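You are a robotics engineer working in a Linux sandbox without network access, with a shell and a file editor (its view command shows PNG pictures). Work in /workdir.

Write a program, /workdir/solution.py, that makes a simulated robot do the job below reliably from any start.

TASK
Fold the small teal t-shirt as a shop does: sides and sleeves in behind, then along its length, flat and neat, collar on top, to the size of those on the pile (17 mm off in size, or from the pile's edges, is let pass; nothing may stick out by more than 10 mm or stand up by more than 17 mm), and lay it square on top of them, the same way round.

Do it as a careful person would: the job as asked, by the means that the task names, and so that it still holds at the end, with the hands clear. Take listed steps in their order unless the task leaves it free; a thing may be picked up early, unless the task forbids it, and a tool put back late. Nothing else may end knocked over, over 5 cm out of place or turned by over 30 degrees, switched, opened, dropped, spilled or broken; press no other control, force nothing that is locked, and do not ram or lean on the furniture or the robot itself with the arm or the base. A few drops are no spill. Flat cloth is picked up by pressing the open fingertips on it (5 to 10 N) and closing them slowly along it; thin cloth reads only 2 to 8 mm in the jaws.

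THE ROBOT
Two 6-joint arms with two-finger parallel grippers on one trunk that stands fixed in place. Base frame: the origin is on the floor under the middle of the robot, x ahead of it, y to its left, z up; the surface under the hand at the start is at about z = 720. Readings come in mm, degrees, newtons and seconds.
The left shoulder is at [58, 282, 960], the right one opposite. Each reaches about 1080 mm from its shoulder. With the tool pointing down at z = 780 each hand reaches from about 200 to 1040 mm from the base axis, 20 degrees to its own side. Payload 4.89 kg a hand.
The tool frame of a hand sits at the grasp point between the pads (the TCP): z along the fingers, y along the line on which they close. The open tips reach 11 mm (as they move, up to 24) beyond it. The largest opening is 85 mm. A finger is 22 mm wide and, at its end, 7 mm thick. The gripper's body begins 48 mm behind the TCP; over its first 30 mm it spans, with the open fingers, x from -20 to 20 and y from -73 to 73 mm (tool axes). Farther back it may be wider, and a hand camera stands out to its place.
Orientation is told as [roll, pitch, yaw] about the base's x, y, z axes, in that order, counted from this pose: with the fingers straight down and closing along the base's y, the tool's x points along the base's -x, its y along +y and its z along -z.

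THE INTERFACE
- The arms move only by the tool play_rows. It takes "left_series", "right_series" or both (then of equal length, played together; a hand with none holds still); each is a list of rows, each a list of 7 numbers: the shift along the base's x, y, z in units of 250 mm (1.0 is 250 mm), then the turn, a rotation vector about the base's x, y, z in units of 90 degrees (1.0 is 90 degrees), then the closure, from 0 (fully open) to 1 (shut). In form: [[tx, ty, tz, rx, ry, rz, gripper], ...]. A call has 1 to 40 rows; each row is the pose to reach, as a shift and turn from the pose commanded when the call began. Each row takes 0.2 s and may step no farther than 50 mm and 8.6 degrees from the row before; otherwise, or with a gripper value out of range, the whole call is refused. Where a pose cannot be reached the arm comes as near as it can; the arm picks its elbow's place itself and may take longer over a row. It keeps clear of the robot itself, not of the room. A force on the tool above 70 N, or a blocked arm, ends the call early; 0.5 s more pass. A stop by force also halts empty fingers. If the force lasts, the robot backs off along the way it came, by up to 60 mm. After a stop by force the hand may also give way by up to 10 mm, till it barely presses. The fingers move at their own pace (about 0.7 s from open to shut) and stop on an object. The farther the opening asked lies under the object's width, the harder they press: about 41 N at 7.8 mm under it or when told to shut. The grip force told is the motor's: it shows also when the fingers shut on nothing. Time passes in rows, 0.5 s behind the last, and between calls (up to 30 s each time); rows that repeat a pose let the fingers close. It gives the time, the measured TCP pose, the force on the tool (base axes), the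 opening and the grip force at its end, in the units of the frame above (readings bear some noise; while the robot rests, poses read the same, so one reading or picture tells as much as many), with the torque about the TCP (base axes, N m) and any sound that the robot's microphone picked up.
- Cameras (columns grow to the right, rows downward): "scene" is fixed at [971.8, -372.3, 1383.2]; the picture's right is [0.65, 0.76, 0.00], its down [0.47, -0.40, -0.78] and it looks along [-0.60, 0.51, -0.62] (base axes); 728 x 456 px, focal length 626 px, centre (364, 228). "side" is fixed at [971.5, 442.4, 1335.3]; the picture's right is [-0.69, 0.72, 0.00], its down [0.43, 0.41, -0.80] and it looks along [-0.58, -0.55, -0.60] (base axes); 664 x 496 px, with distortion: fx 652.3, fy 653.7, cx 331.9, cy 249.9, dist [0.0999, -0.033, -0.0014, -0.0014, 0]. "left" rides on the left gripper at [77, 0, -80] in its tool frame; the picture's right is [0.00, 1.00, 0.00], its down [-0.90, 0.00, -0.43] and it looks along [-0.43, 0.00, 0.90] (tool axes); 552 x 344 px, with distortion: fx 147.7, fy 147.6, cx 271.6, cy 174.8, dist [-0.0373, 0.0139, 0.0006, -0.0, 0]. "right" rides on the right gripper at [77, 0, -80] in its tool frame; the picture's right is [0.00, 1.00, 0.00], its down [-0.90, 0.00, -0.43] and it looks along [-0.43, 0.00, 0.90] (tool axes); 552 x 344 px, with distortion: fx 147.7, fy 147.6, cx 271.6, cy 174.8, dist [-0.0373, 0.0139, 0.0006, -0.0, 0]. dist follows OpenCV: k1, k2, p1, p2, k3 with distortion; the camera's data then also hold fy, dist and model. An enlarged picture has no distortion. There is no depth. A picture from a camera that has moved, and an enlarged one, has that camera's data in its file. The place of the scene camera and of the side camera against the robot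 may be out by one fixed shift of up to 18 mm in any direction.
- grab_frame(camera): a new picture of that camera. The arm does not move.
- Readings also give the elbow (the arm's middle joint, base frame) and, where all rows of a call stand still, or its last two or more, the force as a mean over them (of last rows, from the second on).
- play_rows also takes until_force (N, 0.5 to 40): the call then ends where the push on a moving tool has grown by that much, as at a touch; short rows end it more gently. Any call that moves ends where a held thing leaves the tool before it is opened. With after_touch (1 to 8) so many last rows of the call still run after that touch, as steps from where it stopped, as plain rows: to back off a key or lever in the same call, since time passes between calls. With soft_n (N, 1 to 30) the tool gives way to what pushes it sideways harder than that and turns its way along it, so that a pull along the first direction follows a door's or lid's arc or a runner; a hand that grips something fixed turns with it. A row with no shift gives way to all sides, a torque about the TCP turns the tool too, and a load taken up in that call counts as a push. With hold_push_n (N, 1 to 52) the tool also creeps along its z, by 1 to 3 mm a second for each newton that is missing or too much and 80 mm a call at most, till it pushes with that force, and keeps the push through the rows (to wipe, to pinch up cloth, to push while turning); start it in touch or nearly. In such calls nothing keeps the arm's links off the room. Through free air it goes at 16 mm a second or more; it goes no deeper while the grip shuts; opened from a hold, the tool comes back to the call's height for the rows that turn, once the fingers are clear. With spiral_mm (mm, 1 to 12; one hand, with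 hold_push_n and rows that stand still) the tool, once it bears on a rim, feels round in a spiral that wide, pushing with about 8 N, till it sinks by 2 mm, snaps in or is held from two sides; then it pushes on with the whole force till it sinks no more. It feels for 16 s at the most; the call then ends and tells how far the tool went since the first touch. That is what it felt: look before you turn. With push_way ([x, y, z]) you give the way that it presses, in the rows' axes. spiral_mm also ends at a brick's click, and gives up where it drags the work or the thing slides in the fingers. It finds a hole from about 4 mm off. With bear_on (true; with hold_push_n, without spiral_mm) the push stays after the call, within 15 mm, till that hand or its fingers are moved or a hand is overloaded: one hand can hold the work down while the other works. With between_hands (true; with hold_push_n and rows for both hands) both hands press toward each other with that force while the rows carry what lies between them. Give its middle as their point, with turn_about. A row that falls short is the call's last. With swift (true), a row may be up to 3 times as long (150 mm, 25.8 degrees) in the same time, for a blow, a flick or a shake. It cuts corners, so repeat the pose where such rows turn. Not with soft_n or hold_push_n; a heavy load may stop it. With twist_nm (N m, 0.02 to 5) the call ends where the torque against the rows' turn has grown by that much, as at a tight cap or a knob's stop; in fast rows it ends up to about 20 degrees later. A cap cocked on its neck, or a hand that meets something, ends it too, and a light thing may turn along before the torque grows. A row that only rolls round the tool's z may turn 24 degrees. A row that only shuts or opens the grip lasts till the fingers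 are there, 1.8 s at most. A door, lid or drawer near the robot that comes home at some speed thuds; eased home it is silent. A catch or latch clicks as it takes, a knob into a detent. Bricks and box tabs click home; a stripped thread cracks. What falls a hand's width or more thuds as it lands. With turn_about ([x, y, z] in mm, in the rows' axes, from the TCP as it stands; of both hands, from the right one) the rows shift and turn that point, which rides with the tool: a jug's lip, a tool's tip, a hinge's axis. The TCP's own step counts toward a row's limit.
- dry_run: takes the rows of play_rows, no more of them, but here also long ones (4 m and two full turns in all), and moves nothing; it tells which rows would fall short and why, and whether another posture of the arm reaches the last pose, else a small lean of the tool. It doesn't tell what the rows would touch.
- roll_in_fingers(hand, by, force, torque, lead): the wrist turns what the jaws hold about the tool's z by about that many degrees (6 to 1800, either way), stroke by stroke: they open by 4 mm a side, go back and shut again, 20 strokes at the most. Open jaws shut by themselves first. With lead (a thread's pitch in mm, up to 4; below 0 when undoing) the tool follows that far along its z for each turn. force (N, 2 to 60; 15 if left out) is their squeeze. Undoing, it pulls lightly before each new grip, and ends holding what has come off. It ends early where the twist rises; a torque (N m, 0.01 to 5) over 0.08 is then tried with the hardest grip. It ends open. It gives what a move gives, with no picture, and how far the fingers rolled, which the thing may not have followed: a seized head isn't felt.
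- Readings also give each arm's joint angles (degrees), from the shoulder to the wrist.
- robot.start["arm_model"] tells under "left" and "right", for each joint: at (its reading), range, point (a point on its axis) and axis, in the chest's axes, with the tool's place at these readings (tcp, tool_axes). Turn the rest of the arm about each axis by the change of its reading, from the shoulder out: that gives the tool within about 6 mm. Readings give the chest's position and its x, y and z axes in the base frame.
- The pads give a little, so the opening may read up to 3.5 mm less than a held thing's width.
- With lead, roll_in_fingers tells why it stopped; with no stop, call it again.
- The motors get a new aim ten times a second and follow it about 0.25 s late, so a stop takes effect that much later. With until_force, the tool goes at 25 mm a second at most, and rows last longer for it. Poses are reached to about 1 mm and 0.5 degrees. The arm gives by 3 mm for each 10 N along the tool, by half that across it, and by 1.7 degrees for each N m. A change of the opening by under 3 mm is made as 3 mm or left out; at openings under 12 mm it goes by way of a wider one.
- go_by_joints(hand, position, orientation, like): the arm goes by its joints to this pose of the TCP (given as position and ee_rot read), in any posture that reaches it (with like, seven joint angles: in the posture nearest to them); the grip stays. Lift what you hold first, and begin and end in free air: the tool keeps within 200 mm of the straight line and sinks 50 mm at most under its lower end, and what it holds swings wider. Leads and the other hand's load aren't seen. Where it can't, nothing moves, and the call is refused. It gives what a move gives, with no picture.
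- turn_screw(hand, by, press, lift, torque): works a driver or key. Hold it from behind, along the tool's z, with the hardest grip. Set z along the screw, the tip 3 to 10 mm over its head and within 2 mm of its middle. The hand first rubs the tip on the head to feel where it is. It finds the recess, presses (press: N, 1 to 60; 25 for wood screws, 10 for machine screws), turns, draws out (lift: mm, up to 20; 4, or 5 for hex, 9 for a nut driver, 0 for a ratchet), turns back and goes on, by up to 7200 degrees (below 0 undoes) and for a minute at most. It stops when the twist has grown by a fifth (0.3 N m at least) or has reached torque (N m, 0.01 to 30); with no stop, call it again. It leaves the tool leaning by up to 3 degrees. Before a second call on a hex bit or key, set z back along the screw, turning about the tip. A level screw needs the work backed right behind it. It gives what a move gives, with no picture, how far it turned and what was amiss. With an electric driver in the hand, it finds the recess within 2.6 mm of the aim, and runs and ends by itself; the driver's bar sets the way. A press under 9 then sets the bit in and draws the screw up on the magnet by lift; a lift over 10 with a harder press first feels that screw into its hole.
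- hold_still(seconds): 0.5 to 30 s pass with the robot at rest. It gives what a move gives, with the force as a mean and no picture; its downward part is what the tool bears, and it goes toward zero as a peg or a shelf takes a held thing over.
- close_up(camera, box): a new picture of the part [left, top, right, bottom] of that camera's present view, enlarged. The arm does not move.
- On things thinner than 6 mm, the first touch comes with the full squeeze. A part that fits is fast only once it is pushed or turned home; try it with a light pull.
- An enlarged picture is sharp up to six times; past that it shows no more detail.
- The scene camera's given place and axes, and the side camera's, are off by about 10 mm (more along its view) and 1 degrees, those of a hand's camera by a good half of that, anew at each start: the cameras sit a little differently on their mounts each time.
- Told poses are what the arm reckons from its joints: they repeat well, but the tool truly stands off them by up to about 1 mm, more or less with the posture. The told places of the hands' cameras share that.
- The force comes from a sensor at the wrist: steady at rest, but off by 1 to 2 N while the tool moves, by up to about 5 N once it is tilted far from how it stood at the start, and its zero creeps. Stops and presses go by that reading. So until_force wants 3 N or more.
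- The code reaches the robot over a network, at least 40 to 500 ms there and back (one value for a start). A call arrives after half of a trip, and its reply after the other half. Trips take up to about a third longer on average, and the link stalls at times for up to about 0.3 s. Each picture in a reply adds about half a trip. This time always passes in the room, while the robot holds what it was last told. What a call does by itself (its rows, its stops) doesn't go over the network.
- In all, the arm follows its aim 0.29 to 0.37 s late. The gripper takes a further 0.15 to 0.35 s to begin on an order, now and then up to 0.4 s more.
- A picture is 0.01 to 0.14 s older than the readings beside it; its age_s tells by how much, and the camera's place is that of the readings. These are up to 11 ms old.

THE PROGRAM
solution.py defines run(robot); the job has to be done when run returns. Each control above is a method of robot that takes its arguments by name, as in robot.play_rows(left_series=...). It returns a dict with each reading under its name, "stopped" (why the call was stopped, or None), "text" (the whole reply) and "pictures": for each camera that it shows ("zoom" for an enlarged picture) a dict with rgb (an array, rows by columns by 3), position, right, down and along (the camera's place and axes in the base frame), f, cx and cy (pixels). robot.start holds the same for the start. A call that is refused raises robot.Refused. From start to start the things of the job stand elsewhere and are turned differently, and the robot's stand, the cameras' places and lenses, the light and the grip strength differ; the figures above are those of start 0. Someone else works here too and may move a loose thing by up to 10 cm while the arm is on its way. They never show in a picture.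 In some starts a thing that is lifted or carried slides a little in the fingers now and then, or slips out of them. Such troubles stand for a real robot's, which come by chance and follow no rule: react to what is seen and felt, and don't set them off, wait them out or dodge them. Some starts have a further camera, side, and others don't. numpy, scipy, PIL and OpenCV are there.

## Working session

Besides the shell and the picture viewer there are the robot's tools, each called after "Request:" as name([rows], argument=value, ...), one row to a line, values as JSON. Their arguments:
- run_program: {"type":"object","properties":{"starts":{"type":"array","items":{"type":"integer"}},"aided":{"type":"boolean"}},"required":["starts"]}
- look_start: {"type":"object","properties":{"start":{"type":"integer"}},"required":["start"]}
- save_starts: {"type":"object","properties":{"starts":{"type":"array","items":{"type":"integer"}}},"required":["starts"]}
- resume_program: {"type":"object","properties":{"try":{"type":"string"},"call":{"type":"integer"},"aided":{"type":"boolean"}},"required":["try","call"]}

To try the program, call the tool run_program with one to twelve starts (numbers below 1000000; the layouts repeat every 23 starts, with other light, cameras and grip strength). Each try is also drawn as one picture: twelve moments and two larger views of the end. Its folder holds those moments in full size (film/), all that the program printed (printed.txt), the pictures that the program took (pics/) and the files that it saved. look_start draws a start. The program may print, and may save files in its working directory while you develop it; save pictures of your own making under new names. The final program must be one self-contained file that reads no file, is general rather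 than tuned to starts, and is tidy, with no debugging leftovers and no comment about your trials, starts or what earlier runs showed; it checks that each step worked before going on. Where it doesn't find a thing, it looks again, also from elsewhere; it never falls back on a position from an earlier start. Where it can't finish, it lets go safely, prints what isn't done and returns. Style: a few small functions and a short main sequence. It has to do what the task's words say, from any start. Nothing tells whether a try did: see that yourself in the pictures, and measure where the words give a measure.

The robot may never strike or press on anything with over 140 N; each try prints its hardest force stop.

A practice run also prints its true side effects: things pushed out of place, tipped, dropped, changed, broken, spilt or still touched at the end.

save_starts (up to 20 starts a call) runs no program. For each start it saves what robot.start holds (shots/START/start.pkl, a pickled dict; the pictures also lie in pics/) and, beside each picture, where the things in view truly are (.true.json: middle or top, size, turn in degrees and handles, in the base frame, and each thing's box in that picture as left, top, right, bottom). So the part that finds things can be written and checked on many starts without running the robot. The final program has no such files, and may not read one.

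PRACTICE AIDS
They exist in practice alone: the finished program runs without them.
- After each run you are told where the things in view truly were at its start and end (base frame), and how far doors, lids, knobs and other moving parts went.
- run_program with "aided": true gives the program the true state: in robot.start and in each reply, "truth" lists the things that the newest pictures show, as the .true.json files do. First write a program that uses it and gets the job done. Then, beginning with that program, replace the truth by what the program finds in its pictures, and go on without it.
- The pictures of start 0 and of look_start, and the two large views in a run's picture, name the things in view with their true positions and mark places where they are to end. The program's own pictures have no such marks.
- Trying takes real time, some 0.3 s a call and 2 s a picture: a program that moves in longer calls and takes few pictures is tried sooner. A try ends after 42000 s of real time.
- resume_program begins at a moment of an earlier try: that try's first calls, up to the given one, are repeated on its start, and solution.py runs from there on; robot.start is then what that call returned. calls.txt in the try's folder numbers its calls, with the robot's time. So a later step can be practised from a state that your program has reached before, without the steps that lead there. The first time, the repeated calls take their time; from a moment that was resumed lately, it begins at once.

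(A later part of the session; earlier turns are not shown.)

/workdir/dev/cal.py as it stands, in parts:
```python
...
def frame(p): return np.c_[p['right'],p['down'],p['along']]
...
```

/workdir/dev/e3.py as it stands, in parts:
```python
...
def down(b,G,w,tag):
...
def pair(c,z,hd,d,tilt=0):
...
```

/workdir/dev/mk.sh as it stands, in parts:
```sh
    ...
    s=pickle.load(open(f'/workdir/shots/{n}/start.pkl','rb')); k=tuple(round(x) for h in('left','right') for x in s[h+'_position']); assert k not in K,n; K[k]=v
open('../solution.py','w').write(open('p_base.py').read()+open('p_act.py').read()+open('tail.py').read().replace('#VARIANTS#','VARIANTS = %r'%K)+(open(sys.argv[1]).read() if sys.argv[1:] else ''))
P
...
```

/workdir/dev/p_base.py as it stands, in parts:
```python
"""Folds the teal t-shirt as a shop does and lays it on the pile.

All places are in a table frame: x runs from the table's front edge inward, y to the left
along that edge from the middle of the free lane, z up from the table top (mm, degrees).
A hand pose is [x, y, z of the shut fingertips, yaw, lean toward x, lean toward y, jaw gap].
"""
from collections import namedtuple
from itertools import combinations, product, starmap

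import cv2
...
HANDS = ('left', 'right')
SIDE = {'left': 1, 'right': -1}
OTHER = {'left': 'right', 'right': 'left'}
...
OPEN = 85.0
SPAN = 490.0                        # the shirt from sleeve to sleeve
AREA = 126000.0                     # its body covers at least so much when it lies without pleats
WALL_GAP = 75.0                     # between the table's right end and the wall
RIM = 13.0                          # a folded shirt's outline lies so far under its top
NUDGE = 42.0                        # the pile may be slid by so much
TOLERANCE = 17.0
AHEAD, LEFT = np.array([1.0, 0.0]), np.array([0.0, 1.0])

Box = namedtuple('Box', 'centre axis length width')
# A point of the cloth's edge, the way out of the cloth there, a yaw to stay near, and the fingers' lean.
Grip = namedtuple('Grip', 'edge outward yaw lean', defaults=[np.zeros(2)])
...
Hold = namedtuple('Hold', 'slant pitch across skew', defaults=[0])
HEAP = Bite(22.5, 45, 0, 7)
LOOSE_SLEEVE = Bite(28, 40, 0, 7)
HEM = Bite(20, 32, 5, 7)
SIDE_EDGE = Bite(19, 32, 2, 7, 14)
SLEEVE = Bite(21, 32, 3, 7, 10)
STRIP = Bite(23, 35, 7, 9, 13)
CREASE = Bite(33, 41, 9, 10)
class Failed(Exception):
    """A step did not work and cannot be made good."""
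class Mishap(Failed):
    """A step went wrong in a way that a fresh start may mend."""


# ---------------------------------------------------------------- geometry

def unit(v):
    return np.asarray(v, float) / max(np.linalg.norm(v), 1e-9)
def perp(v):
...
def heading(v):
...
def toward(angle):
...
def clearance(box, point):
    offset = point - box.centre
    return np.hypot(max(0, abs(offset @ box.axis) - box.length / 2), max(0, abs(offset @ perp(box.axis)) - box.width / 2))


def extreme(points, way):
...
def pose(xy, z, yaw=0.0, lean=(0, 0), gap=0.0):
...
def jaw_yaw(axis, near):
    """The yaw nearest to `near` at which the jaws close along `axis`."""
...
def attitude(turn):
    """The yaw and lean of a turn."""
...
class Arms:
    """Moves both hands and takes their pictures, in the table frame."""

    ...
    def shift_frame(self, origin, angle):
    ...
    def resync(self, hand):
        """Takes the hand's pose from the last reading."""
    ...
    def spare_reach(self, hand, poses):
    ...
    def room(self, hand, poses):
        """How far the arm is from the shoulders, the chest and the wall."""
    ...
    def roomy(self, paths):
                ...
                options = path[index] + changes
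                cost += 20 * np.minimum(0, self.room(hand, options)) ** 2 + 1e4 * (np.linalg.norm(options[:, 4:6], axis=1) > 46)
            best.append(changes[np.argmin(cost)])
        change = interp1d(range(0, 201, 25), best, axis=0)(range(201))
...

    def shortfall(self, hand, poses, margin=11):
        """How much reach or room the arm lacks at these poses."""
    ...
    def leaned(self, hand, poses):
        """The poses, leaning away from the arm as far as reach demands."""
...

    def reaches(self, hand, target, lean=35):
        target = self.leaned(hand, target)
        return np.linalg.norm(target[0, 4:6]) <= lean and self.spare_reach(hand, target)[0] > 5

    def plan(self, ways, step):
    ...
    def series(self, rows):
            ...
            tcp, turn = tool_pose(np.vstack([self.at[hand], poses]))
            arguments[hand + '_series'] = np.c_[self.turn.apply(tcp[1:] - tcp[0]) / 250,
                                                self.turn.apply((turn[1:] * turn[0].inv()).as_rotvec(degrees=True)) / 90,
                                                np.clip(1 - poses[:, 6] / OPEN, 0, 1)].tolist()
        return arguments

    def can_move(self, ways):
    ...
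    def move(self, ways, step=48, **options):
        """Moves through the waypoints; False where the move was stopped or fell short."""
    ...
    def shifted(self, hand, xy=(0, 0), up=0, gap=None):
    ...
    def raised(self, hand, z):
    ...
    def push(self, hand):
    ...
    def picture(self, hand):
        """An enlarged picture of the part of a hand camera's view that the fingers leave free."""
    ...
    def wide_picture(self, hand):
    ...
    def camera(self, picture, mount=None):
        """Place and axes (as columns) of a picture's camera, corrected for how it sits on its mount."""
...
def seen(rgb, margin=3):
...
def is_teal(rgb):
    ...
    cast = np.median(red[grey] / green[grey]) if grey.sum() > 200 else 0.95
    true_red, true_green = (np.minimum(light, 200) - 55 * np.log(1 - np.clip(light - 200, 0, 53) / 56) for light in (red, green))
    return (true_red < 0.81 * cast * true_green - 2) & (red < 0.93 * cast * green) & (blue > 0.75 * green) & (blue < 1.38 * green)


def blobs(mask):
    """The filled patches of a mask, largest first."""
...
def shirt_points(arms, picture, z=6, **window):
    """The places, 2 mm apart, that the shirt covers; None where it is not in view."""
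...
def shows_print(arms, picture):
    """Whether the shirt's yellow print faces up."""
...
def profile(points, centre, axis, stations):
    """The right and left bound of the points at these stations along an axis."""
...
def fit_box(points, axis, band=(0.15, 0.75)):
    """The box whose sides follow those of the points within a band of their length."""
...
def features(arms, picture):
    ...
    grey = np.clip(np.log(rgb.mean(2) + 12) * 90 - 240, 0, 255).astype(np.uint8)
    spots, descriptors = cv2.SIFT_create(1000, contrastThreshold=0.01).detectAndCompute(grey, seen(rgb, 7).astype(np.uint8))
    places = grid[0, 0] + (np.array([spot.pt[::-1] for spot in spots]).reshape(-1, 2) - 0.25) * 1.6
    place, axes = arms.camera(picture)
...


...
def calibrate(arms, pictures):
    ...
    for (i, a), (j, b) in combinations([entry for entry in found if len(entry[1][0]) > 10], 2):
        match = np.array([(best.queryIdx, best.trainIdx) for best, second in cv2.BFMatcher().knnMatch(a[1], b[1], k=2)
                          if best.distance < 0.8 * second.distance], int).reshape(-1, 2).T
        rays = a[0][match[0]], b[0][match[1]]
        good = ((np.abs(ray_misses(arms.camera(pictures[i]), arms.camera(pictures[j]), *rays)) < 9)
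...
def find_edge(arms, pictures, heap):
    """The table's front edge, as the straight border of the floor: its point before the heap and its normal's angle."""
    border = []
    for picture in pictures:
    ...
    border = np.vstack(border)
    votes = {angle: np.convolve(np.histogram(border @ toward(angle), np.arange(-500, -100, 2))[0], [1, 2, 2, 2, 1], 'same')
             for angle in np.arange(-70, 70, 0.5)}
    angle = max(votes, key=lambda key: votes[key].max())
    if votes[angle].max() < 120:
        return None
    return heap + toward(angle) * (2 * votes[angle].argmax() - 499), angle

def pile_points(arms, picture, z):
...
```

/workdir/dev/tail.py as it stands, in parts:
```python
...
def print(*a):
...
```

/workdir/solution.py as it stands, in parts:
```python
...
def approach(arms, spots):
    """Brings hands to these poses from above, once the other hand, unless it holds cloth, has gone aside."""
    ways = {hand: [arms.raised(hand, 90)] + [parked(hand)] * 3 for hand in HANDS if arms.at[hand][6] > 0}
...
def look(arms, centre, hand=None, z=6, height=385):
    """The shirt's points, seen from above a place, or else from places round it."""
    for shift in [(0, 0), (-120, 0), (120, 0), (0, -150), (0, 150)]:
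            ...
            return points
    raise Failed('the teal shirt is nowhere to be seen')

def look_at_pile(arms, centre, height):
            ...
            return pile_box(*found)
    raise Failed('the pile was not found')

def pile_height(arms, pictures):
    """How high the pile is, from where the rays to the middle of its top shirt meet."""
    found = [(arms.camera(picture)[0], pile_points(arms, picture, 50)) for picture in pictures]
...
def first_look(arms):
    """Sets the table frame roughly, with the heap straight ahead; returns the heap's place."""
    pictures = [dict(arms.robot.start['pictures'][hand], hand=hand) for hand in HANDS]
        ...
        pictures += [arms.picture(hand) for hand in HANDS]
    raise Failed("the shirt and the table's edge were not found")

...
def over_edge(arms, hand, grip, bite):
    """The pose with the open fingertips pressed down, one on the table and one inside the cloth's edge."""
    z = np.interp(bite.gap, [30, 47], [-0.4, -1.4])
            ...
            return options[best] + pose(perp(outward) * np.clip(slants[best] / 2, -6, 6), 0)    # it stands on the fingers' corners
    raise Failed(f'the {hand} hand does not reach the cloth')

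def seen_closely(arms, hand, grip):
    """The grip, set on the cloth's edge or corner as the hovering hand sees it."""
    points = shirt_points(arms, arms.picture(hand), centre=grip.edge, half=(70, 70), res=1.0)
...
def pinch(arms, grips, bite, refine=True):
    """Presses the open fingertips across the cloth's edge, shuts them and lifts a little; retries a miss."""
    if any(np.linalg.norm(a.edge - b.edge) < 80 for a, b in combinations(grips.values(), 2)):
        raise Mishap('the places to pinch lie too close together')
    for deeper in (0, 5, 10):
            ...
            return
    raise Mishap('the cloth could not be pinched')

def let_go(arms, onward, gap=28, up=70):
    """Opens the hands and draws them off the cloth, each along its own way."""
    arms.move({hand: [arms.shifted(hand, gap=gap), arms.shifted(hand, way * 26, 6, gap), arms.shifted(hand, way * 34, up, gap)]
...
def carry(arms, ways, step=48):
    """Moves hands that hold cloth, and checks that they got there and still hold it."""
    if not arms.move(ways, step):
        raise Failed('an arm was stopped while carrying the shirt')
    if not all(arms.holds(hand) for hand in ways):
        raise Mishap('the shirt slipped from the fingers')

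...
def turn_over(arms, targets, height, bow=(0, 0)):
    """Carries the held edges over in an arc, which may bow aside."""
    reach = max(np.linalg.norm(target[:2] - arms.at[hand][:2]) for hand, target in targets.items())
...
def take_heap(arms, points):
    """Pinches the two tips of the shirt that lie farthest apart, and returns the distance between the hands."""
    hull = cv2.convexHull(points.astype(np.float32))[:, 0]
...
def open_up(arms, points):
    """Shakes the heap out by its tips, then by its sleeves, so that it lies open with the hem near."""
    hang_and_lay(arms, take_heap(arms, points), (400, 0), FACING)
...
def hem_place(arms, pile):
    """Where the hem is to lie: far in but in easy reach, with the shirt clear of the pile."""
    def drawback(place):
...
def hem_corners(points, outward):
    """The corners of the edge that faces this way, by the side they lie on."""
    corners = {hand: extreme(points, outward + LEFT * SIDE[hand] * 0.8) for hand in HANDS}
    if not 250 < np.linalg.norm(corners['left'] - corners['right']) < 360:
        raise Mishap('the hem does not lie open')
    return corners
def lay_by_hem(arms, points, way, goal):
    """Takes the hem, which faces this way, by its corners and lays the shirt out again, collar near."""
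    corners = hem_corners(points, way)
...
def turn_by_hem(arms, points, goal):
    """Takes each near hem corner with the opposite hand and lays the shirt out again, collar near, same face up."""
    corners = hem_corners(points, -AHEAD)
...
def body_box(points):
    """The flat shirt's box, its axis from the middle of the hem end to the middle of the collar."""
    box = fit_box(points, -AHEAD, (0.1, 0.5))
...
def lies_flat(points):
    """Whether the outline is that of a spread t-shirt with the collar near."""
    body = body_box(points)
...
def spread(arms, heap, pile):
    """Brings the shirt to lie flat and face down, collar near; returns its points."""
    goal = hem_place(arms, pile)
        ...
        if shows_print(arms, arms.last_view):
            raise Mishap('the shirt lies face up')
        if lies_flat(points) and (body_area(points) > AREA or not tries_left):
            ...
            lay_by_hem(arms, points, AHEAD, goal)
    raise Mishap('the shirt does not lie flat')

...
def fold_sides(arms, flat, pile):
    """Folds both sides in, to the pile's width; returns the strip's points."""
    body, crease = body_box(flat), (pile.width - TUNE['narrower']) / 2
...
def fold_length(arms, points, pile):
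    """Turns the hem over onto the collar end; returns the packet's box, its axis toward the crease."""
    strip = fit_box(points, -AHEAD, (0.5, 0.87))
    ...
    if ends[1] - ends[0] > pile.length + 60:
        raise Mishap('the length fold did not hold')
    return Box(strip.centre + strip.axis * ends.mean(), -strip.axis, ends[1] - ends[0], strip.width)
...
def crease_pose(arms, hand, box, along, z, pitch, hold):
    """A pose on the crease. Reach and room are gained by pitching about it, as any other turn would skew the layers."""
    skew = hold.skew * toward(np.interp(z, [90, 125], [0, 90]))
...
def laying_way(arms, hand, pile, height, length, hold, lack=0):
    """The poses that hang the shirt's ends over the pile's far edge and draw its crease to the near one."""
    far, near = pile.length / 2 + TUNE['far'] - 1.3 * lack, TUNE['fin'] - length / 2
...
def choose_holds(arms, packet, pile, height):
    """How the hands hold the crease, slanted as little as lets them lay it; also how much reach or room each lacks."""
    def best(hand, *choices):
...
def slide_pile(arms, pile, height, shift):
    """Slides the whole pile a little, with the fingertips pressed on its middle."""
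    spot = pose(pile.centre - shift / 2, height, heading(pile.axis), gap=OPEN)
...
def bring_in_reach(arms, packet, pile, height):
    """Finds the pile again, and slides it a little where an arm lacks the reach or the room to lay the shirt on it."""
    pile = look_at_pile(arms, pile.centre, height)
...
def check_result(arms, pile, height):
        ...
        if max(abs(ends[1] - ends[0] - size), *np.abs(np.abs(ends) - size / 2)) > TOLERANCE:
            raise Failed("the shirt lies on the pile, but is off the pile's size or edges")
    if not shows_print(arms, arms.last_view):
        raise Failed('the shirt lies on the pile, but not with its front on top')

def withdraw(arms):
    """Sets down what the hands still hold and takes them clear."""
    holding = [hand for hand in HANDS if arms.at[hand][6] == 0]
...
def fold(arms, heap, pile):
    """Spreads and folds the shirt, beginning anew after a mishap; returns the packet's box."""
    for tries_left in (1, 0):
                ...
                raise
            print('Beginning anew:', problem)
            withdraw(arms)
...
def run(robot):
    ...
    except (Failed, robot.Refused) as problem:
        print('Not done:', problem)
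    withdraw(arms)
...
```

```bash
cd /workdir/dev; python3 - <<'E'
s=open('p_base.py').read()
def rep(a,b):
    global s
    assert s.count(a)==1,(s.count(a),a)
    s=s.replace(a,b)
rep('''"""Folds the teal t-shirt as a shop does and lays it on the pile.

''','''"""Folds the teal t-shirt as a shop does and lays it on the pile.

The shirt is shaken out and laid face down. Its sides and sleeves are turned in, then its hem onto
the collar end. Lifted by that crease and laid from the pile's far edge, it comes to lie collar up.

''')
rep('''from collections import namedtuple
''','''from collections import namedtuple
from contextlib import suppress
''')
rep('''TOLERANCE = 17.0
''','''SPREAD = 18.0                       # the sides' folds open out by so much as the shirt is laid on the pile
TOLERANCE = 17.0
''')
rep('''AHEAD, LEFT = np.array([1.0, 0.0]), np.array([0.0, 1.0])
''','''AHEAD, LEFT = np.array([1.0, 0.0]), np.array([0.0, 1.0])
FACING = {'left': -90, 'right': 90}     # yaws at which the jaws close along x, with the cameras outside
''')
rep('''    """A step went wrong in a way that a fresh start may mend."""
''','''    """A step went wrong in a way that a fresh start may mend."""


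class Slipped(Mishap):
    """The cloth left the fingers while it was carried."""
''')
rep('''    offset = point - box.centre
    return np.hypot(max(0, abs(offset @ box.axis) - box.length / 2), max(0, abs(offset @ perp(box.axis)) - box.width / 2))
''','''    offset = np.abs(np.array([box.axis, perp(box.axis)]) @ (point - box.centre))
    return np.linalg.norm(np.maximum(0, offset - (box.length / 2, box.width / 2)))
''')
rep('''                cost += 20 * np.minimum(0, self.room(hand, options)) ** 2 + 1e4 * (np.linalg.norm(options[:, 4:6], axis=1) > 46)
''','''                too_flat = np.linalg.norm(options[:, 4:6], axis=1) > 46
                cost += 20 * np.minimum(0, self.room(hand, options)) ** 2 + 1e4 * too_flat
''')
rep('''    def reaches(self, hand, target, lean=35):
        target = self.leaned(hand, target)
        return np.linalg.norm(target[0, 4:6]) <= lean and self.spare_reach(hand, target)[0] > 5
''','''    def reaches(self, hand, target):
        target = self.leaned(hand, target)
        return np.linalg.norm(target[0, 4:6]) <= 36 and self.spare_reach(hand, target)[0] > 5
''')
rep('''            arguments[hand + '_series'] = np.c_[self.turn.apply(tcp[1:] - tcp[0]) / 250,
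                                                self.turn.apply((turn[1:] * turn[0].inv()).as_rotvec(degrees=True)) / 90,
                                                np.clip(1 - poses[:, 6] / OPEN, 0, 1)].tolist()
''','''            shifts = self.turn.apply(tcp[1:] - tcp[0]) / 250
            turns = self.turn.apply((turn[1:] * turn[0].inv()).as_rotvec(degrees=True)) / 90
            arguments[hand + '_series'] = np.c_[shifts, turns, np.clip(1 - poses[:, 6] / OPEN, 0, 1)].tolist()
''')
rep('''    true_red, true_green = (np.minimum(light, 200) - 55 * np.log(1 - np.clip(light - 200, 0, 53) / 56) for light in (red, green))
    return (true_red < 0.81 * cast * true_green - 2) & (red < 0.93 * cast * green) & (blue > 0.75 * green) & (blue < 1.38 * green)
''','''    true_red, true_green = (np.minimum(light, 200) - 55 * np.log(1 - np.clip(light - 200, 0, 53) / 56)
                            for light in (red, green))
    return ((true_red < 0.81 * cast * true_green - 2) & (red < 0.93 * cast * green)
            & (blue > 0.75 * green) & (blue < 1.38 * green))
''')
rep('''    spots, descriptors = cv2.SIFT_create(1000, contrastThreshold=0.01).detectAndCompute(grey, seen(rgb, 7).astype(np.uint8))
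''','''    finder = cv2.SIFT_create(1000, contrastThreshold=0.01)
    spots, descriptors = finder.detectAndCompute(grey, seen(rgb, 7).astype(np.uint8))
''')
rep('''        match = np.array([(best.queryIdx, best.trainIdx) for best, second in cv2.BFMatcher().knnMatch(a[1], b[1], k=2)
                          if best.distance < 0.8 * second.distance], int).reshape(-1, 2).T
''','''        match = np.array([(best.queryIdx, best.trainIdx) for best, second in cv2.BFMatcher().knnMatch(a[1], b[1], k=2)
                          if best.distance < 0.8 * second.distance], int).reshape(-1, 2).T
''')
rep('''    """The table's front edge, as the straight border of the floor: its point before the heap and its normal's angle."""
''','''    """The table's front edge, as the floor's straight border: its point before the heap and its normal's angle."""
''')
rep('''    votes = {angle: np.convolve(np.histogram(border @ toward(angle), np.arange(-500, -100, 2))[0], [1, 2, 2, 2, 1], 'same')
             for angle in np.arange(-70, 70, 0.5)}
''','''    bins = np.arange(-500, -100, 2)
    votes = {angle: np.convolve(np.histogram(border @ toward(angle), bins)[0], [1, 2, 2, 2, 1], 'same')
             for angle in np.arange(-70, 70, 0.5)}
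''')
rep("heap + toward(angle) * (2 * votes[angle].argmax() - 499), angle","heap + toward(angle) * (bins[votes[angle].argmax()] + 1), angle")
open('p_base.py','w').write(s)
E
awk 'length>120' p_base.py
cat > p_act.py <<'E'


# ---------------------------------------------------------------- looking

def parked(hand):
    return pose((250, 385 * SIDE[hand]), 300, gap=OPEN)


def approach(arms, spots):
    """Brings hands to these poses from above, once the other hand, unless it holds cloth, has gone aside."""
    ways = {hand: [arms.raised(hand, 90)] + [parked(hand)] * 3 for hand in HANDS if arms.at[hand][6] > 0}
    arms.move({**ways, **{hand: [arms.raised(hand, 90)] * 2 + [spot] * 2 for hand, spot in spots.items()}})


def view_from(arms, hand, spot):
    approach(arms, {hand: spot})
    arms.last_view = arms.picture(hand)
    return arms.last_view


def look(arms, centre, hand=None, z=6, height=385):
    """The shirt's points, seen from above a place, or else from places round it."""
    for shift in [(0, 0), (-120, 0), (120, 0), (0, -150), (0, 150)]:
        spot = pose(np.add(centre, shift), height, gap=OPEN)
        eye = hand or max(HANDS, key=lambda h: arms.spare_reach(h, spot)[0])
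        points = shirt_points(arms, view_from(arms, eye, spot), z)
        if points is not None:
            return points
    raise Failed('the teal shirt is nowhere to be seen')


def look_at_pile(arms, centre, height):
    """The pile's box, seen from above a place, or else from places round it."""
    for shift in [(0, 40), (-90, 90), (90, 90), (0, 160)]:
        found = pile_points(arms, view_from(arms, 'right', pose(np.add(centre, shift), 380, gap=OPEN)), height - RIM)
        if found:
            return pile_box(*found)
    raise Failed('the pile was not found')


def pile_height(arms, pictures):
    """How high the pile is, from where the rays to the middle of its top shirt meet."""
    found = [(arms.camera(picture)[0], pile_points(arms, picture, 50)) for picture in pictures]
    rays = np.array([(camera, [*pile_box(*top).centre, 50]) for camera, top in found if top])
    if len(rays) < 2:
        raise Failed("the pile's height could not be measured")
    cameras, middles = rays.swapaxes(0, 1)
    slopes = (middles - cameras) / (middles - cameras)[:, 2:]
    slopes -= slopes.mean(0)
    return 50 + RIM - (slopes * middles).sum() / ((slopes ** 2).sum() + 1e-4)


def first_look(arms):
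    """Sets the table frame roughly, with the heap straight ahead; returns the heap's place."""
    pictures = [dict(arms.robot.start['pictures'][hand], hand=hand) for hand in HANDS]
    for yaw, lean in [(0, -20), (0, 20), (60, 0), (-60, 0), (0, 0)]:
        patches = [shirt_points(arms, p, 25, centre=(600, 0), half=(500, 800)) for p in pictures]
        if any(patch is not None for patch in patches):
            heap = np.vstack([patch for patch in patches if patch is not None]).mean(0)
            edge = find_edge(arms, pictures, heap)
            if edge:
                arms.shift_frame(*edge)
                return np.array([np.linalg.norm(heap - edge[0]), 0])
        arms.move({hand: [pose(arms.at[hand], 385, yaw, (lean, 0), OPEN)] * 2 for hand in HANDS})
        pictures += [arms.picture(hand) for hand in HANDS]
    raise Failed("the shirt and the table's edge were not found")


def look_around(arms, heap):
    """Pictures the table from several sides, calibrates the cameras on that and refines the table frame."""
    pictures = []
    for x, y, z, yaw, lean in [(-60, 215, 385, 0, 0), (0, 190, 330, -75, 0), (0, 230, 260, 0, 14), (0, 250, 340, 65, 0)]:
        arms.move({hand: [pose(heap + (x, y * side), z, yaw * side, (lean, 0), OPEN)] * 2
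                   for hand, side in SIDE.items()})
        pictures += [arms.picture(hand) for hand in HANDS]
    calibrate(arms, pictures)
    edge = find_edge(arms, pictures, heap)
    if edge:
        arms.shift_frame(*edge)
    return pictures


def survey(arms):
    """Sets the table frame on the free lane; returns the heap's place, the pile's box and its height."""
    heap = first_look(arms)
    pictures = look_around(arms, heap)
    sightings = [found[0].mean(0) for found in (pile_points(arms, picture, 50) for picture in pictures) if found]
    pile = look_at_pile(arms, np.median(sightings, 0) if sightings else parked('right')[:2], 60)
    half = (abs(pile.axis[0]) * pile.width + abs(pile.axis[1]) * pile.length) / 2
    arms.wall[1] = table_end(arms, pictures[1::2], pile.centre[1] - half - 25) - WALL_GAP
    pictures += [arms.last_view, view_from(arms, 'right', pose(pile.centre + (0, 170), 350, gap=OPEN))]
    height = pile_height(arms, pictures)
    pile = look_at_pile(arms, pile.centre, height)
    leftmost = left_bound(arms, pictures[::2], 200) - SPAN / 2 - 25
    between_arms = (arms.base['left'][1] + arms.base['right'][1]) / 2
    lane = min(max(between_arms, pile.centre[1] + half + SPAN / 2 + 45), leftmost)
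    arms.wall[1] -= lane
    arms.shift_frame((0, lane), 0)
    return heap - (0, lane), pile._replace(centre=pile.centre - (0, lane)), height


# ---------------------------------------------------------------- handling cloth

def over_edge(arms, hand, grip, bite):
    """The pose with the open fingertips pressed down, one on the table and one inside the cloth's edge."""
    z = np.interp(bite.gap, [30, 47], [-0.4, -1.4])
    middle = grip.edge - grip.outward * (bite.depth - bite.gap / 2)
    slants = np.arange(-45, 45.1, 0.5)
    for swing in sorted(range(-75, 76, 15), key=lambda angle: abs(angle - 1)):
        outward = toward(heading(grip.outward) + swing)
        yaw, along, tilt = jaw_yaw(outward, grip.yaw), perp(outward), outward * (grip.lean @ outward - bite.tilt)
        options = np.array([pose(middle, z, yaw, along * slant + tilt, bite.gap) for slant in slants])
        best = np.argmin(arms.shortfall(hand, options, 16) + np.abs(slants - grip.lean @ along) / 9)
        if arms.spare_reach(hand, options[best])[0] > 10:
            return options[best] + pose(along * np.clip(slants[best] / 2, -6, 6), 0)    # slanted, it stands on corners
    raise Failed(f'the {hand} hand does not reach the cloth')


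def seen_closely(arms, hand, grip):
    """The grip, set on the cloth's edge or corner as the hovering hand sees it."""
    points = shirt_points(arms, arms.picture(hand), centre=grip.edge, half=(70, 70), res=1.0)
    if points is not None:
        ahead, aside = (points - grip.edge) @ grip.outward, np.abs((points - grip.edge) @ perp(grip.outward))
        best = np.argmax(ahead - 0.9 * aside - 99 * (aside > 15))
        if -14 < ahead[best] < 30 and aside[best] <= 15:
            return grip._replace(edge=points[best])
    return grip


def touch_down(arms, spots):
    """Lowers the fingertips till they bear on the cloth; returns each hand's push, or None where it was stopped."""
    unloaded = {hand: arms.push(hand) for hand in spots}
    if not arms.move({hand: [spot + pose((0, 0), 18), spot, spot] for hand, spot in spots.items()}, [48, 11, 48]):
        return None
    for _ in range(3):
        light = [hand for hand in spots if arms.push(hand) - unloaded[hand] < 3]
        if light:
            arms.move({hand: [arms.shifted(hand, up=-1.5)] for hand in light})
    return {hand: arms.push(hand) - unloaded[hand] for hand in spots}


def pinch(arms, grips, bite, refine=True):
    """Presses the open fingertips across the cloth's edge, shuts them and lifts a little; retries a miss."""
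    if any(np.linalg.norm(a.edge - b.edge) < 80 for a, b in combinations(grips.values(), 2)):
        raise Mishap('the places to pinch lie too close together')
    for deeper in (0, 5, 10):
        approach(arms, {hand: over_edge(arms, hand, grip, bite) + pose((0, 0), 110) for hand, grip in grips.items()})
        wider = bite._replace(depth=bite.depth + deeper, gap=bite.gap + deeper)
        pushes = touch_down(arms, {hand: over_edge(arms, hand, seen_closely(arms, hand, grip) if refine else grip, wider)
                                   for hand, grip in grips.items()})
        if pushes:
            ease = {hand: (-grip.outward * bite.shove, np.clip((pushes[hand] - bite.force) / 3, -2.5, 3))
                    for hand, grip in grips.items()}
            arms.move({hand: [arms.shifted(hand, xy, up), arms.shifted(hand, xy, up, 0), arms.shifted(hand, xy, 17, 0)]
                       for hand, (xy, up) in ease.items()})
            grips = {hand: grip for hand, grip in grips.items() if not arms.holds(hand)}
        if not grips:
            return
    raise Mishap('the cloth could not be pinched')


def let_go(arms, onward, gap=28, up=70):
    """Opens the hands and draws them off the cloth, each along its own way."""
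    arms.move({hand: [arms.shifted(hand, way * far, high, gap) for far, high in [(0, 0), (26, 6), (34, up)]]
               for hand, way in onward.items()})


def carry(arms, ways, step=48):
    """Moves hands that hold cloth, and checks that they got there and still hold it."""
    arrived = arms.move(ways, step)
    if not all(arms.holds(hand) for hand in ways):
        raise Slipped('the shirt slipped from the fingers')
    if not arrived:
        raise Mishap('an arm was stopped while carrying the shirt')


def hang_and_lay(arms, span, goal, yaws):
    """Lifts the shirt clear, pulls it taut and drags it in over the table's edge."""
    def abreast(*stations):
        return {hand: [pose((x, goal[1] + side * span / 2), z, yaws[hand], (lean, 0)) for x, z, lean in stations]
                for hand, side in SIDE.items()}

    carry(arms, {hand: [arms.raised(hand, 110), *way] for hand, way in abreast((0, 450, 0)).items()})
    arms.move({hand: [arms.shifted(hand, LEFT * side * 60)] for hand, side in SIDE.items()}, step=3, until_force=3)
    span = arms.at['left'][1] - arms.at['right'][1] - 5
    last = goal[0]
    while last > 0 and not all(arms.reaches(hand, way[0]) for hand, way in abreast((last, 8, -15)).items()):
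        last -= 10
    for out, low in [(-80, 110), (-70, 190), (-50, 260), (-10, 320), (50, 340)]:
        dip = [(out - 10, 380, 0), (out, low, 0), (out + 10 + low, 40, -15)]
        if arms.can_move(abreast(*dip)):
            break
    carry(arms, abreast(*dip, (last, 8, -15)))


def lay_out(arms, span, goal, yaws):
    hang_and_lay(arms, span, goal, yaws)
    let_go(arms, dict.fromkeys(HANDS, AHEAD), 32, 150)


def turn_over(arms, targets, height, bow=(0, 0)):
    """Carries the held edges over in an arc, which may bow aside."""
    reach = max(np.linalg.norm(target[:2] - arms.at[hand][:2]) for hand, target in targets.items())
    share = np.linspace(0, 1, int(reach / 35) + 3)[1:, None]
    along = share / 2 + (1 - np.cos(np.pi * share)) / 4
    arc = pose(bow, height - 16) * np.abs(np.sin(np.pi * share)) ** 0.6
    carry(arms, {hand: list(arms.at[hand] + (target - arms.at[hand]) * along + arc) for hand, target in targets.items()})


# ---------------------------------------------------------------- spreading

def take_heap(arms, points):
    """Pinches the two tips of the shirt that lie farthest apart, and returns the distance between the hands."""
    hull = cv2.convexHull(points.astype(np.float32))[:, 0]
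    tips = max(combinations(hull, 2), key=lambda pair: np.linalg.norm(pair[0] - pair[1]))
    tips = sorted(tips, key=lambda tip: -tip[1])
    across = -perp(unit(tips[0] - tips[1]))
    grips = {}
    for hand, tip, inset in zip(HANDS, tips, (20, 28)):
        middle = tip + inset * unit(points[np.linalg.norm(points - tip, axis=1) < 55].mean(0) - tip)
        grips[hand] = Grip(middle, across, heading(across) + FACING[hand], perp(across) * -8 * SIDE[hand])
    pinch(arms, grips, HEAP, refine=False)
    return np.linalg.norm(arms.at['left'][:2] - arms.at['right'][:2])


def open_up(arms, points):
    """Shakes the heap out by its tips, then by its sleeves, so that it lies open with the hem near."""
    hang_and_lay(arms, take_heap(arms, points), (400, 0), FACING)
    held = arms.at['left'][:2]
    let_go(arms, {'left': AHEAD}, 44)
    points = look(arms, (held[0] - 170, held[1] + 30), 'left')
    distance = np.linalg.norm(points - held, axis=1)
    sleeve = extreme(points[(distance > 130) & (distance < 205)], unit((-0.3, 1)))
    pinch(arms, {'left': Grip(sleeve + AHEAD * 12, LEFT, 0)}, LOOSE_SLEEVE)
    lay_out(arms, 370, (400, 0), FACING)


def hem_place(arms, pile):
    """Where the hem is to lie: far in but in easy reach, with the shirt clear of the pile."""
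    def drawback(place):
        end, lane = place
        gap = min(clearance(pile, (x, lane - (SPAN / 2 if x < end - 250 else 165))) for x in range(0, end, 20))
        strain = max(20 - arms.spare_reach(hand, pose((end + 10, lane + 85 * SIDE[hand]), 0))[0] for hand in HANDS)
        return (3 * max(0, 50 - gap) + np.interp(strain, [30, 110, 400], [0, 50, 1200])
                + np.interp(end, [360, 390, 430, 480], [160, 65, 20, 0]) - 0.1 * lane)

    end, lane = min(product(range(360, 481, 10), range(-100, 1, 10)), key=drawback)
    if not all(arms.reaches(hand, pose((end - 30, lane + 140 * SIDE[hand]), 8)) for hand in HANDS):
        raise Failed('the arms do not both reach far enough over the table to fold the shirt')
    return end, lane


def hem_corners(points, outward):
    """The corners of the edge that faces this way, by the side they lie on."""
    corners = {hand: extreme(points, outward + LEFT * SIDE[hand] * 0.8) for hand in HANDS}
    if not 250 < np.linalg.norm(corners['left'] - corners['right']) < 360:
        raise Mishap('the hem does not lie open')
    return corners


def lay_by_hem(arms, points, way, goal):
    """Takes the hem, which faces this way, by its corners and lays the shirt out again, collar near."""
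    corners = hem_corners(points, way)
    along = unit(corners['left'] - corners['right'])
    outward = -perp(along) * way[0]
    pinch(arms, {hand: Grip(corners[hand] - along * SIDE[hand] * 16, outward, FACING[hand]) for hand in HANDS}, HEM)
    lay_out(arms, 260, goal, FACING)


def turn_by_hem(arms, points, goal):
    """Takes each near hem corner with the opposite hand and lays the shirt out again, collar near, same face up."""
    corners = hem_corners(points, -AHEAD)
    outward = perp(unit(corners['left'] - corners['right']))
    first = max(HANDS, key=lambda h: arms.spare_reach(h, pose(corners[h] + AHEAD * 250, 0))[0]
                + arms.spare_reach(OTHER[h], pose(corners[h], 0))[0])
    second, side = OTHER[first], SIDE[first]
    inward = perp(outward) * -side
    pinch(arms, {first: Grip(corners[second] + inward * 16, outward, FACING[first])}, HEM)
    yaw, bearing = arms.at[first][3], heading(-inward)
    carry(arms, {first: [pose(corners[first] + toward(bearing + side * angle) * radius, z, yaw + side * angle)
                         for angle, radius, z in [(12, 265, 70), (45, 230, 130), (85, 230, 120)]]})
    near = shirt_points(arms, view_from(arms, second, pose(corners[first], 150, FACING[first], gap=32)),
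                        centre=corners[first], half=(90, 90), res=1.0)
    corner = corners[first] if near is None else extreme(near, outward + inward * 0.6)
    pinch(arms, {second: Grip(corner - inward * 16, outward, FACING[first])}, HEM)
    middle = (arms.at[first][:2] + arms.at[second][:2]) / 2
    carry(arms, {hand: [pose(middle + toward(side * angle) * radius, z, side * yaw)
                        for angle, z, yaw in [(0, 200, first_yaw), (45, 380, 45), (90, 450, 90)]]
                 for hand, radius, first_yaw in [(first, 115, 0), (second, -115, -40)]})
    lay_out(arms, 260, goal, dict.fromkeys(HANDS, FACING[second]))


def body_box(points):
    """The flat shirt's box, its axis from the middle of the hem end to the middle of the collar."""
    box = fit_box(points, -AHEAD, (0.1, 0.5))
    stations = np.array([-0.3 * box.length, box.length / 2 - 20])
    middle = profile(points, box.centre, box.axis, stations).mean(1)
    slope = np.diff(middle)[0] / np.diff(stations)[0]
    return box._replace(centre=box.centre + perp(box.axis) * (middle[0] - slope * stations[0]),
                        axis=unit(box.axis + slope * perp(box.axis)))


def lies_flat(points):
    """Whether the outline is that of a spread t-shirt with the collar near."""
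    body = body_box(points)
    bounds = profile(points, body.centre, body.axis, np.array([-0.4, -0.1, 0.22, 0.48]) * body.length)
    hem, waist, sleeves, collar = np.diff(bounds)[:, 0]
    return body.axis[0] < -0.97 and 420 < body.length < 465 and min(hem, waist) > 285 and sleeves > 315 and collar < 180


def lies_smooth(points):
    """Whether the flat shirt has no pleats and both its sleeves stand well out."""
    body = body_box(points)
    across = (points - body.centre) @ perp(body.axis)
    return 4 * (np.abs(across) < 160).sum() > AREA and min(across.max(), -across.min()) > 182


def spread(arms, heap, pile):
    """Brings the shirt to lie flat and face down, collar near; returns its points."""
    goal = hem_place(arms, pile)
    open_up(arms, look(arms, heap, z=8, height=330))
    points = look(arms, (220, 0))
    if shows_print(arms, arms.last_view):
        lay_by_hem(arms, points, -AHEAD, goal)
    else:
        turn_by_hem(arms, points, goal)
    for tries_left in (2, 1, 0):
        points = look(arms, (goal[0] - 200, goal[1]))
        if shows_print(arms, arms.last_view):
            raise Mishap('the shirt lies face up')
        if lies_flat(points) and (lies_smooth(points) or not tries_left):
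            return points
        if tries_left:
            lay_by_hem(arms, points, AHEAD, goal)
    raise Mishap('the shirt does not lie flat')


# ---------------------------------------------------------------- folding

class Side:
    """One hand's half of the flat shirt. Places on it are so far from the collar's end and so far out."""

    def __init__(self, flat, hand, crease):
        self.flat, self.hand, self.crease, self.body = flat, hand, crease, body_box(flat)
        self.collar = self.body.centre + self.body.axis * self.body.length / 2
        self.outward = -perp(self.body.axis) * SIDE[hand]
        self.hip = self.body.length - 55

    def place(self, station, out):
        return self.collar - self.body.axis * station + self.outward * out

    def station(self, points):
        return (self.collar - points) @ self.body.axis

    def bound(self, points, station):
        """How far out the cloth reaches at this station."""
        bounds = profile(points, self.collar, self.body.axis, np.arange(-15, 16, 5) - station)
        return abs(np.median(bounds[:, HANDS.index(self.hand)]))

    def sleeve_tip(self, points, beyond=0):
        stations = self.station(points)
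        return extreme(points[(stations > beyond) & (stations < 200)], self.outward + self.body.axis / 5)


def fold_edge(arms, side, points):
    """Turns the side's edge in, held near the hem."""
    hand, edge = side.hand, side.bound(points, side.hip)
    pinch(arms, {hand: Grip(side.place(side.hip, edge), side.outward, 0)}, SIDE_EDGE)
    target = side.place(side.hip - 4, 2 * side.crease - edge + 6)
    turn_over(arms, {hand: pose(target, 16, arms.at[hand][3], side.outward * 25)}, 50)


def fold_sleeve(arms, side, points, pile):
    """Turns the sleeve in, back to the station that it was dragged from, and draws it on till the crease is right."""
    hand, outward = side.hand, side.outward
    dragged = np.clip(side.station(side.sleeve_tip(points)) - side.station(side.sleeve_tip(side.flat)), 15, 58)
    tip = side.sleeve_tip(points, 100 + min(dragged, 50))
    inset = max(0, 52 - clearance(pile, tip))
    pinch(arms, {hand: Grip(tip - outward * inset, outward, 0)}, SLEEVE, refine=not inset)
    span = (arms.at[hand][:2] - side.collar) @ outward
    station = side.station(arms.at[hand][:2]) - dragged + np.interp(span + inset, [180, 200], [-5, 3])
    target = pose(side.place(station, 2 * side.crease - span + 20), 24, arms.at[hand][3])
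    turn_over(arms, {hand: target}, 80, -side.body.axis * dragged * 0.4)
    for gain, lean in [(1.5, 0), (2, 45)]:
        near = shirt_points(arms, arms.wide_picture(hand), centre=side.place(120, side.crease), half=(130, 70), res=1.0)
        excess = 0 if near is None else side.bound(near, 85) - side.crease
        target = target + pose(-outward * np.clip(gain * excess, 0, 40), 0, 0, outward * lean)
        carry(arms, {hand: [target]})


def fold_side(arms, side, points, pile):
    """Turns one side in, first its edge, then its sleeve, each again if it still sticks out; returns the points."""
    def sticks_out(stations):
        return max(side.bound(points, station) for station in stations) > side.crease + 35

    for turn, stations in [(fold_edge, [side.hip]), (partial(fold_sleeve, pile=pile), [60, 100, 140, 180])]:
        for _ in range(3):
            if sticks_out(stations):
                with suppress(Slipped):
                    turn(arms, side, points)
                let_go(arms, {side.hand: -side.outward})
                points = look(arms, side.body.centre, side.hand, z=8)
        if sticks_out(stations):
            raise Mishap(f'the {side.hand} side does not stay folded')
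    return points


def fold_sides(arms, flat, pile):
    """Folds both sides in, to the pile's width; returns the strip's points."""
    left = Side(flat, 'left', (pile.width - SPREAD) / 2)
    points = fold_side(arms, left, flat, pile)
    excess = np.mean([left.bound(points, station) for station in (70, 110, 150)]) - left.crease
    return fold_side(arms, Side(flat, 'right', left.crease - np.clip(excess / 2, -4, 5)), points, pile)


def fold_length(arms, points, pile):
    """Turns the hem over onto the collar end; returns the packet's box, its axis toward the crease."""
    strip = fit_box(points, -AHEAD, (0.5, 0.87))
    sideways = {hand: -perp(strip.axis) * SIDE[hand] for hand in HANDS}
    crease = strip.centre + strip.axis * (strip.length / 2 - pile.length - 2)
    middle = np.median(profile(points, strip.centre, strip.axis, np.arange(30, 131, 20) - strip.length / 2).mean(1))
    across = (points - strip.centre) @ perp(strip.axis) - middle
    hem = {hand: extreme(points[np.abs(across + SIDE[hand] * 52) < 5], -strip.axis) for hand in HANDS}
    pinch(arms, {hand: Grip(hem[hand], -strip.axis, FACING[hand], way * -9) for hand, way in sideways.items()}, STRIP)
    apart = (arms.at['left'][:2] - arms.at['right'][:2]) @ sideways['left']
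    flaps = {hand: (crease - arms.at[hand][:2]) @ strip.axis for hand in HANDS}
    turn_over(arms, {hand: pose(crease + strip.axis * flaps[hand] + way * apart / 2, 26, arms.at[hand][3],
                                strip.axis * -35 - way * 9) for hand, way in sideways.items()}, 140)
    let_go(arms, dict.fromkeys(HANDS, strip.axis))
    along = (look(arms, strip.centre + strip.axis * strip.length / 4, z=14, height=300) - strip.centre) @ strip.axis
    ends = np.percentile(along, (1, 99.9)) + [-3, 2]
    if ends[1] - ends[0] > pile.length + 60:
        raise Mishap('the length fold did not hold')
    return Box(strip.centre + strip.axis * ends.mean(), -strip.axis, ends[1] - ends[0], strip.width)


def fold(arms, heap, pile):
    """Spreads and folds the shirt, beginning anew after a mishap; returns the packet's box."""
    for tries_left in (1, 0):
        try:
            return fold_length(arms, fold_sides(arms, spread(arms, heap, pile), pile), pile)
        except Mishap as problem:
            if not tries_left:
                raise
            print('Beginning anew:', problem)
            withdraw(arms)
            heap = look(arms, (220, 0)).mean(0)


# ---------------------------------------------------------------- stacking

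def crease_pose(arms, hand, box, along, z, pitch, hold):
    """A pose on the crease. Reach and room are gained by pitching about it, as any other turn would skew the layers."""
    skew = hold.skew * toward(np.interp(z, [90, 125], [0, 90]))
    place = box.centre + box.axis * (along - skew[0]) + perp(box.axis) * hold.across
    pitch = min(pitch, hold.pitch)
    pitches = np.arange(pitch - 15, np.interp(z, [0, 220], [46, 77]), 1.5)
    turns = (Rotation.from_euler('ZYX', [(heading(box.axis), -option, hold.slant) for option in pitches], degrees=True)
             * Rotation.from_euler('z', FACING[hand], degrees=True))
    options = np.array([pose(place, z + skew[1], *attitude(turn)) for turn in turns])
    return options[np.argmin(arms.shortfall(hand, options) + np.abs(pitches - pitch) / 9)]


def laying_way(arms, hand, pile, height, length, hold, lack=0):
    """The poses that hang the shirt's ends over the pile's far edge and draw its crease to the near one."""
    far, near = pile.length / 2 + 25 - 1.3 * lack, 24 - length / 2
    return np.array([crease_pose(arms, hand, pile, along, height + up, pitch, hold) for along, up, pitch in [
        (far - 60, 260, 20), (far, 255, 20), (far, 185 + min(50, 2 * lack), 20),
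        (near + 140, 165, 25), (near + 75, 90, 35), (near + 28, 26, 45), (near, 20, 45)]])


def crease_grip(packet, hand, hold):
    return Grip(packet.centre + packet.axis * packet.length / 2 + perp(packet.axis) * hold.across, packet.axis,
                heading(packet.axis) + FACING[hand], perp(packet.axis) * hold.slant)


def choose_holds(arms, packet, pile, height):
    """How the hands hold the crease, slanted as little as lets them lay it; also how much reach or room each lacks."""
    def feasible(hand, hold):
        slant = over_edge(arms, hand, crease_grip(packet, hand, hold), CREASE)[4:6] @ perp(packet.axis)
        hold = hold._replace(slant=slant)
        return hold, arms.shortfall(hand, laying_way(arms, hand, pile, height, pile.length, hold)).max()

    def best(hand, *choices):
        options = [feasible(hand, hold) for hold in starmap(Hold, product(*choices))]
        return min(options, key=lambda option: option[1] - option[0].pitch + abs(option[0].across) / 99)

    right, cramped = best('right', range(5, -29, -3), (45, 3), (-66,))
    left, lack = best('left', np.arange(np.clip(right.slant - 10, -30, -5), -31, -3), (right.pitch,), (66, 78))
    return {'left': left, 'right': right}, {'left': lack, 'right': cramped}


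def slide_pile(arms, pile, height, shift):
    """Slides the whole pile a little, with the fingertips pressed on its middle."""
    spot = pose(pile.centre - shift / 2, height, heading(pile.axis), gap=OPEN)
    approach(arms, {'right': spot + pose((0, 0), 60)})
    arms.move({'right': [spot + pose((0, 0), 25)]})
    arms.move({'right': [spot + pose((0, 0), -25)]}, step=3, until_force=3)
    arms.move({'right': [arms.at['right']] * 4 + [arms.shifted('right', shift)]}, step=8, hold_push_n=8)
    arms.resync('right')
    arms.move({'right': [arms.shifted('right', up=60)]})
    return look_at_pile(arms, pile.centre + shift, height)


def bring_in_reach(arms, packet, pile, height):
    """Finds the pile again, and slides it a little where an arm lacks the reach or the room to lay the shirt on it."""
    pile = look_at_pile(arms, pile.centre, height)
    lack = choose_holds(arms, packet, pile, height)[1]
    wanted = unit(arms.base['left'][:2] - pile.centre) * lack['left'] + LEFT * lack['right']
    goal = pile.centre + unit(wanted) * min(np.linalg.norm(wanted) + 8, NUDGE)
    for _ in range(2):
        if np.linalg.norm(wanted) > 12 and np.linalg.norm(goal - pile.centre) > 8:
            pile = slide_pile(arms, pile, height, goal - pile.centre)
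    return pile


def lift_packet(arms, packet, height, holds):
    """Pinches the crease and lifts the folded shirt till it hangs clear of the pile; returns the holds as taken."""
    pinch(arms, {hand: crease_grip(packet, hand, hold) for hand, hold in holds.items()}, CREASE, refine=False)
    middle, sideways = np.mean([arms.at[hand][:2] for hand in HANDS], 0), perp(packet.axis)
    holds = {hand: Hold(at[4:6] @ sideways, holds[hand].pitch, (at[:2] - packet.centre) @ sideways,
                        (at[:2] - middle) @ packet.axis) for hand, at in arms.at.items()}
    carry(arms, {hand: [crease_pose(arms, hand, packet, along, height + up, 0, hold)
                        for along, up in [(80, 70), (30, 190), (30, 260)]] for hand, hold in holds.items()}, 35)
    return holds


def stack(arms, packet, pile, height):
    """Lays the folded shirt on the pile from the far edge, so that the collar comes on top; returns the holds."""
    holds, lack = choose_holds(arms, packet, pile, height)
    holds = lift_packet(arms, packet, height, holds)
    sway = min(5, lack['right'] / 8) - 0.28 * holds['right'].slant      # slanted fingers push the cloth aside
    aim = pile._replace(centre=pile.centre + perp(pile.axis) * sway)
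    carry(arms, {hand: list(laying_way(arms, hand, aim, height, packet.length, hold, lack['left']))
                 for hand, hold in holds.items()}, [35, 35, 20] + [22] * 4)
    let_go(arms, dict.fromkeys(HANDS, -pile.axis), 26)
    return holds


def pat(arms, pile, height, holds):
    """Presses the folds down along both sides, each hand as far as it reaches."""
    holds = {hand: Hold(hold.slant, hold.pitch, SIDE[hand] * (pile.width / 2 - 20)) for hand, hold in holds.items()}
    for along, z in zip(np.linspace(20 - pile.length / 2, 55, 4), (9, 11, 11, 11)):
        spots = {hand: crease_pose(arms, hand, pile, along, height, 12, hold) + pose((0, 0), 0, gap=12)
                 for hand, hold in holds.items()}
        arms.move({hand: [spot + pose((0, 0), up) for up in (65, 40, z, z, 65)] for hand, spot in spots.items()
                   if hand == 'right' or arms.spare_reach(hand, spot)[0] > 8}, step=[48, 48, 16, 16, 48])
    arms.move({hand: [arms.shifted(hand, LEFT * 60, 85)] for hand in HANDS})


def check_result(arms, pile, height):
    points = look(arms, pile.centre + (0, 30), 'right', z=height + 12, height=380) - pile.centre
    for way, size in [(pile.axis, pile.length), (perp(pile.axis), pile.width)]:
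        ends = np.percentile(points @ way, (0.1, 99.9))
        if max(abs(ends[1] - ends[0] - size), *np.abs(np.abs(ends) - size / 2)) > TOLERANCE:
            raise Failed("the shirt lies on the pile, but is off the pile's size or edges")
    if not shows_print(arms, arms.last_view):
        raise Failed('the shirt lies on the pile, but not with its front on top')


def withdraw(arms):
    """Sets down what the hands still hold and takes them clear."""
    holding = [hand for hand in HANDS if arms.at[hand][6] == 0]
    if holding:
        to_lane = (200, 0) - np.mean([arms.at[hand][:2] for hand in holding], 0)
        if min(arms.at[hand][2] for hand in holding) > 120:
            arms.move({hand: [arms.shifted(hand, to_lane, up) for up in (0, 60 - arms.at[hand][2])] for hand in holding})
        arms.move({hand: [arms.shifted(hand, gap=40)] * 2 for hand in holding})
    arms.move({hand: [arms.raised(hand, 150), parked(hand)] for hand in HANDS})


def run(robot):
    arms = Arms(robot)
    try:
        heap, pile, height = survey(arms)
        packet = fold(arms, heap, pile)
        pile = bring_in_reach(arms, packet, pile, height)
        holds = stack(arms, packet, pile, height)
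        pat(arms, pile, height, holds)
        check_result(arms, pile, height)
    except (Failed, robot.Refused) as problem:
        print('Not done:', problem)
    withdraw(arms)
E
sed -i 's/^from itertools import/from functools import partial\nfrom itertools import/' p_base.py; awk 'length>120 {print FILENAME": "FNR": "length}' p_base.py p_act.py
```

```text
p_act.py: 72: 121
p_act.py: 149: 121
p_act.py: 207: 121
p_act.py: 567: 121
```

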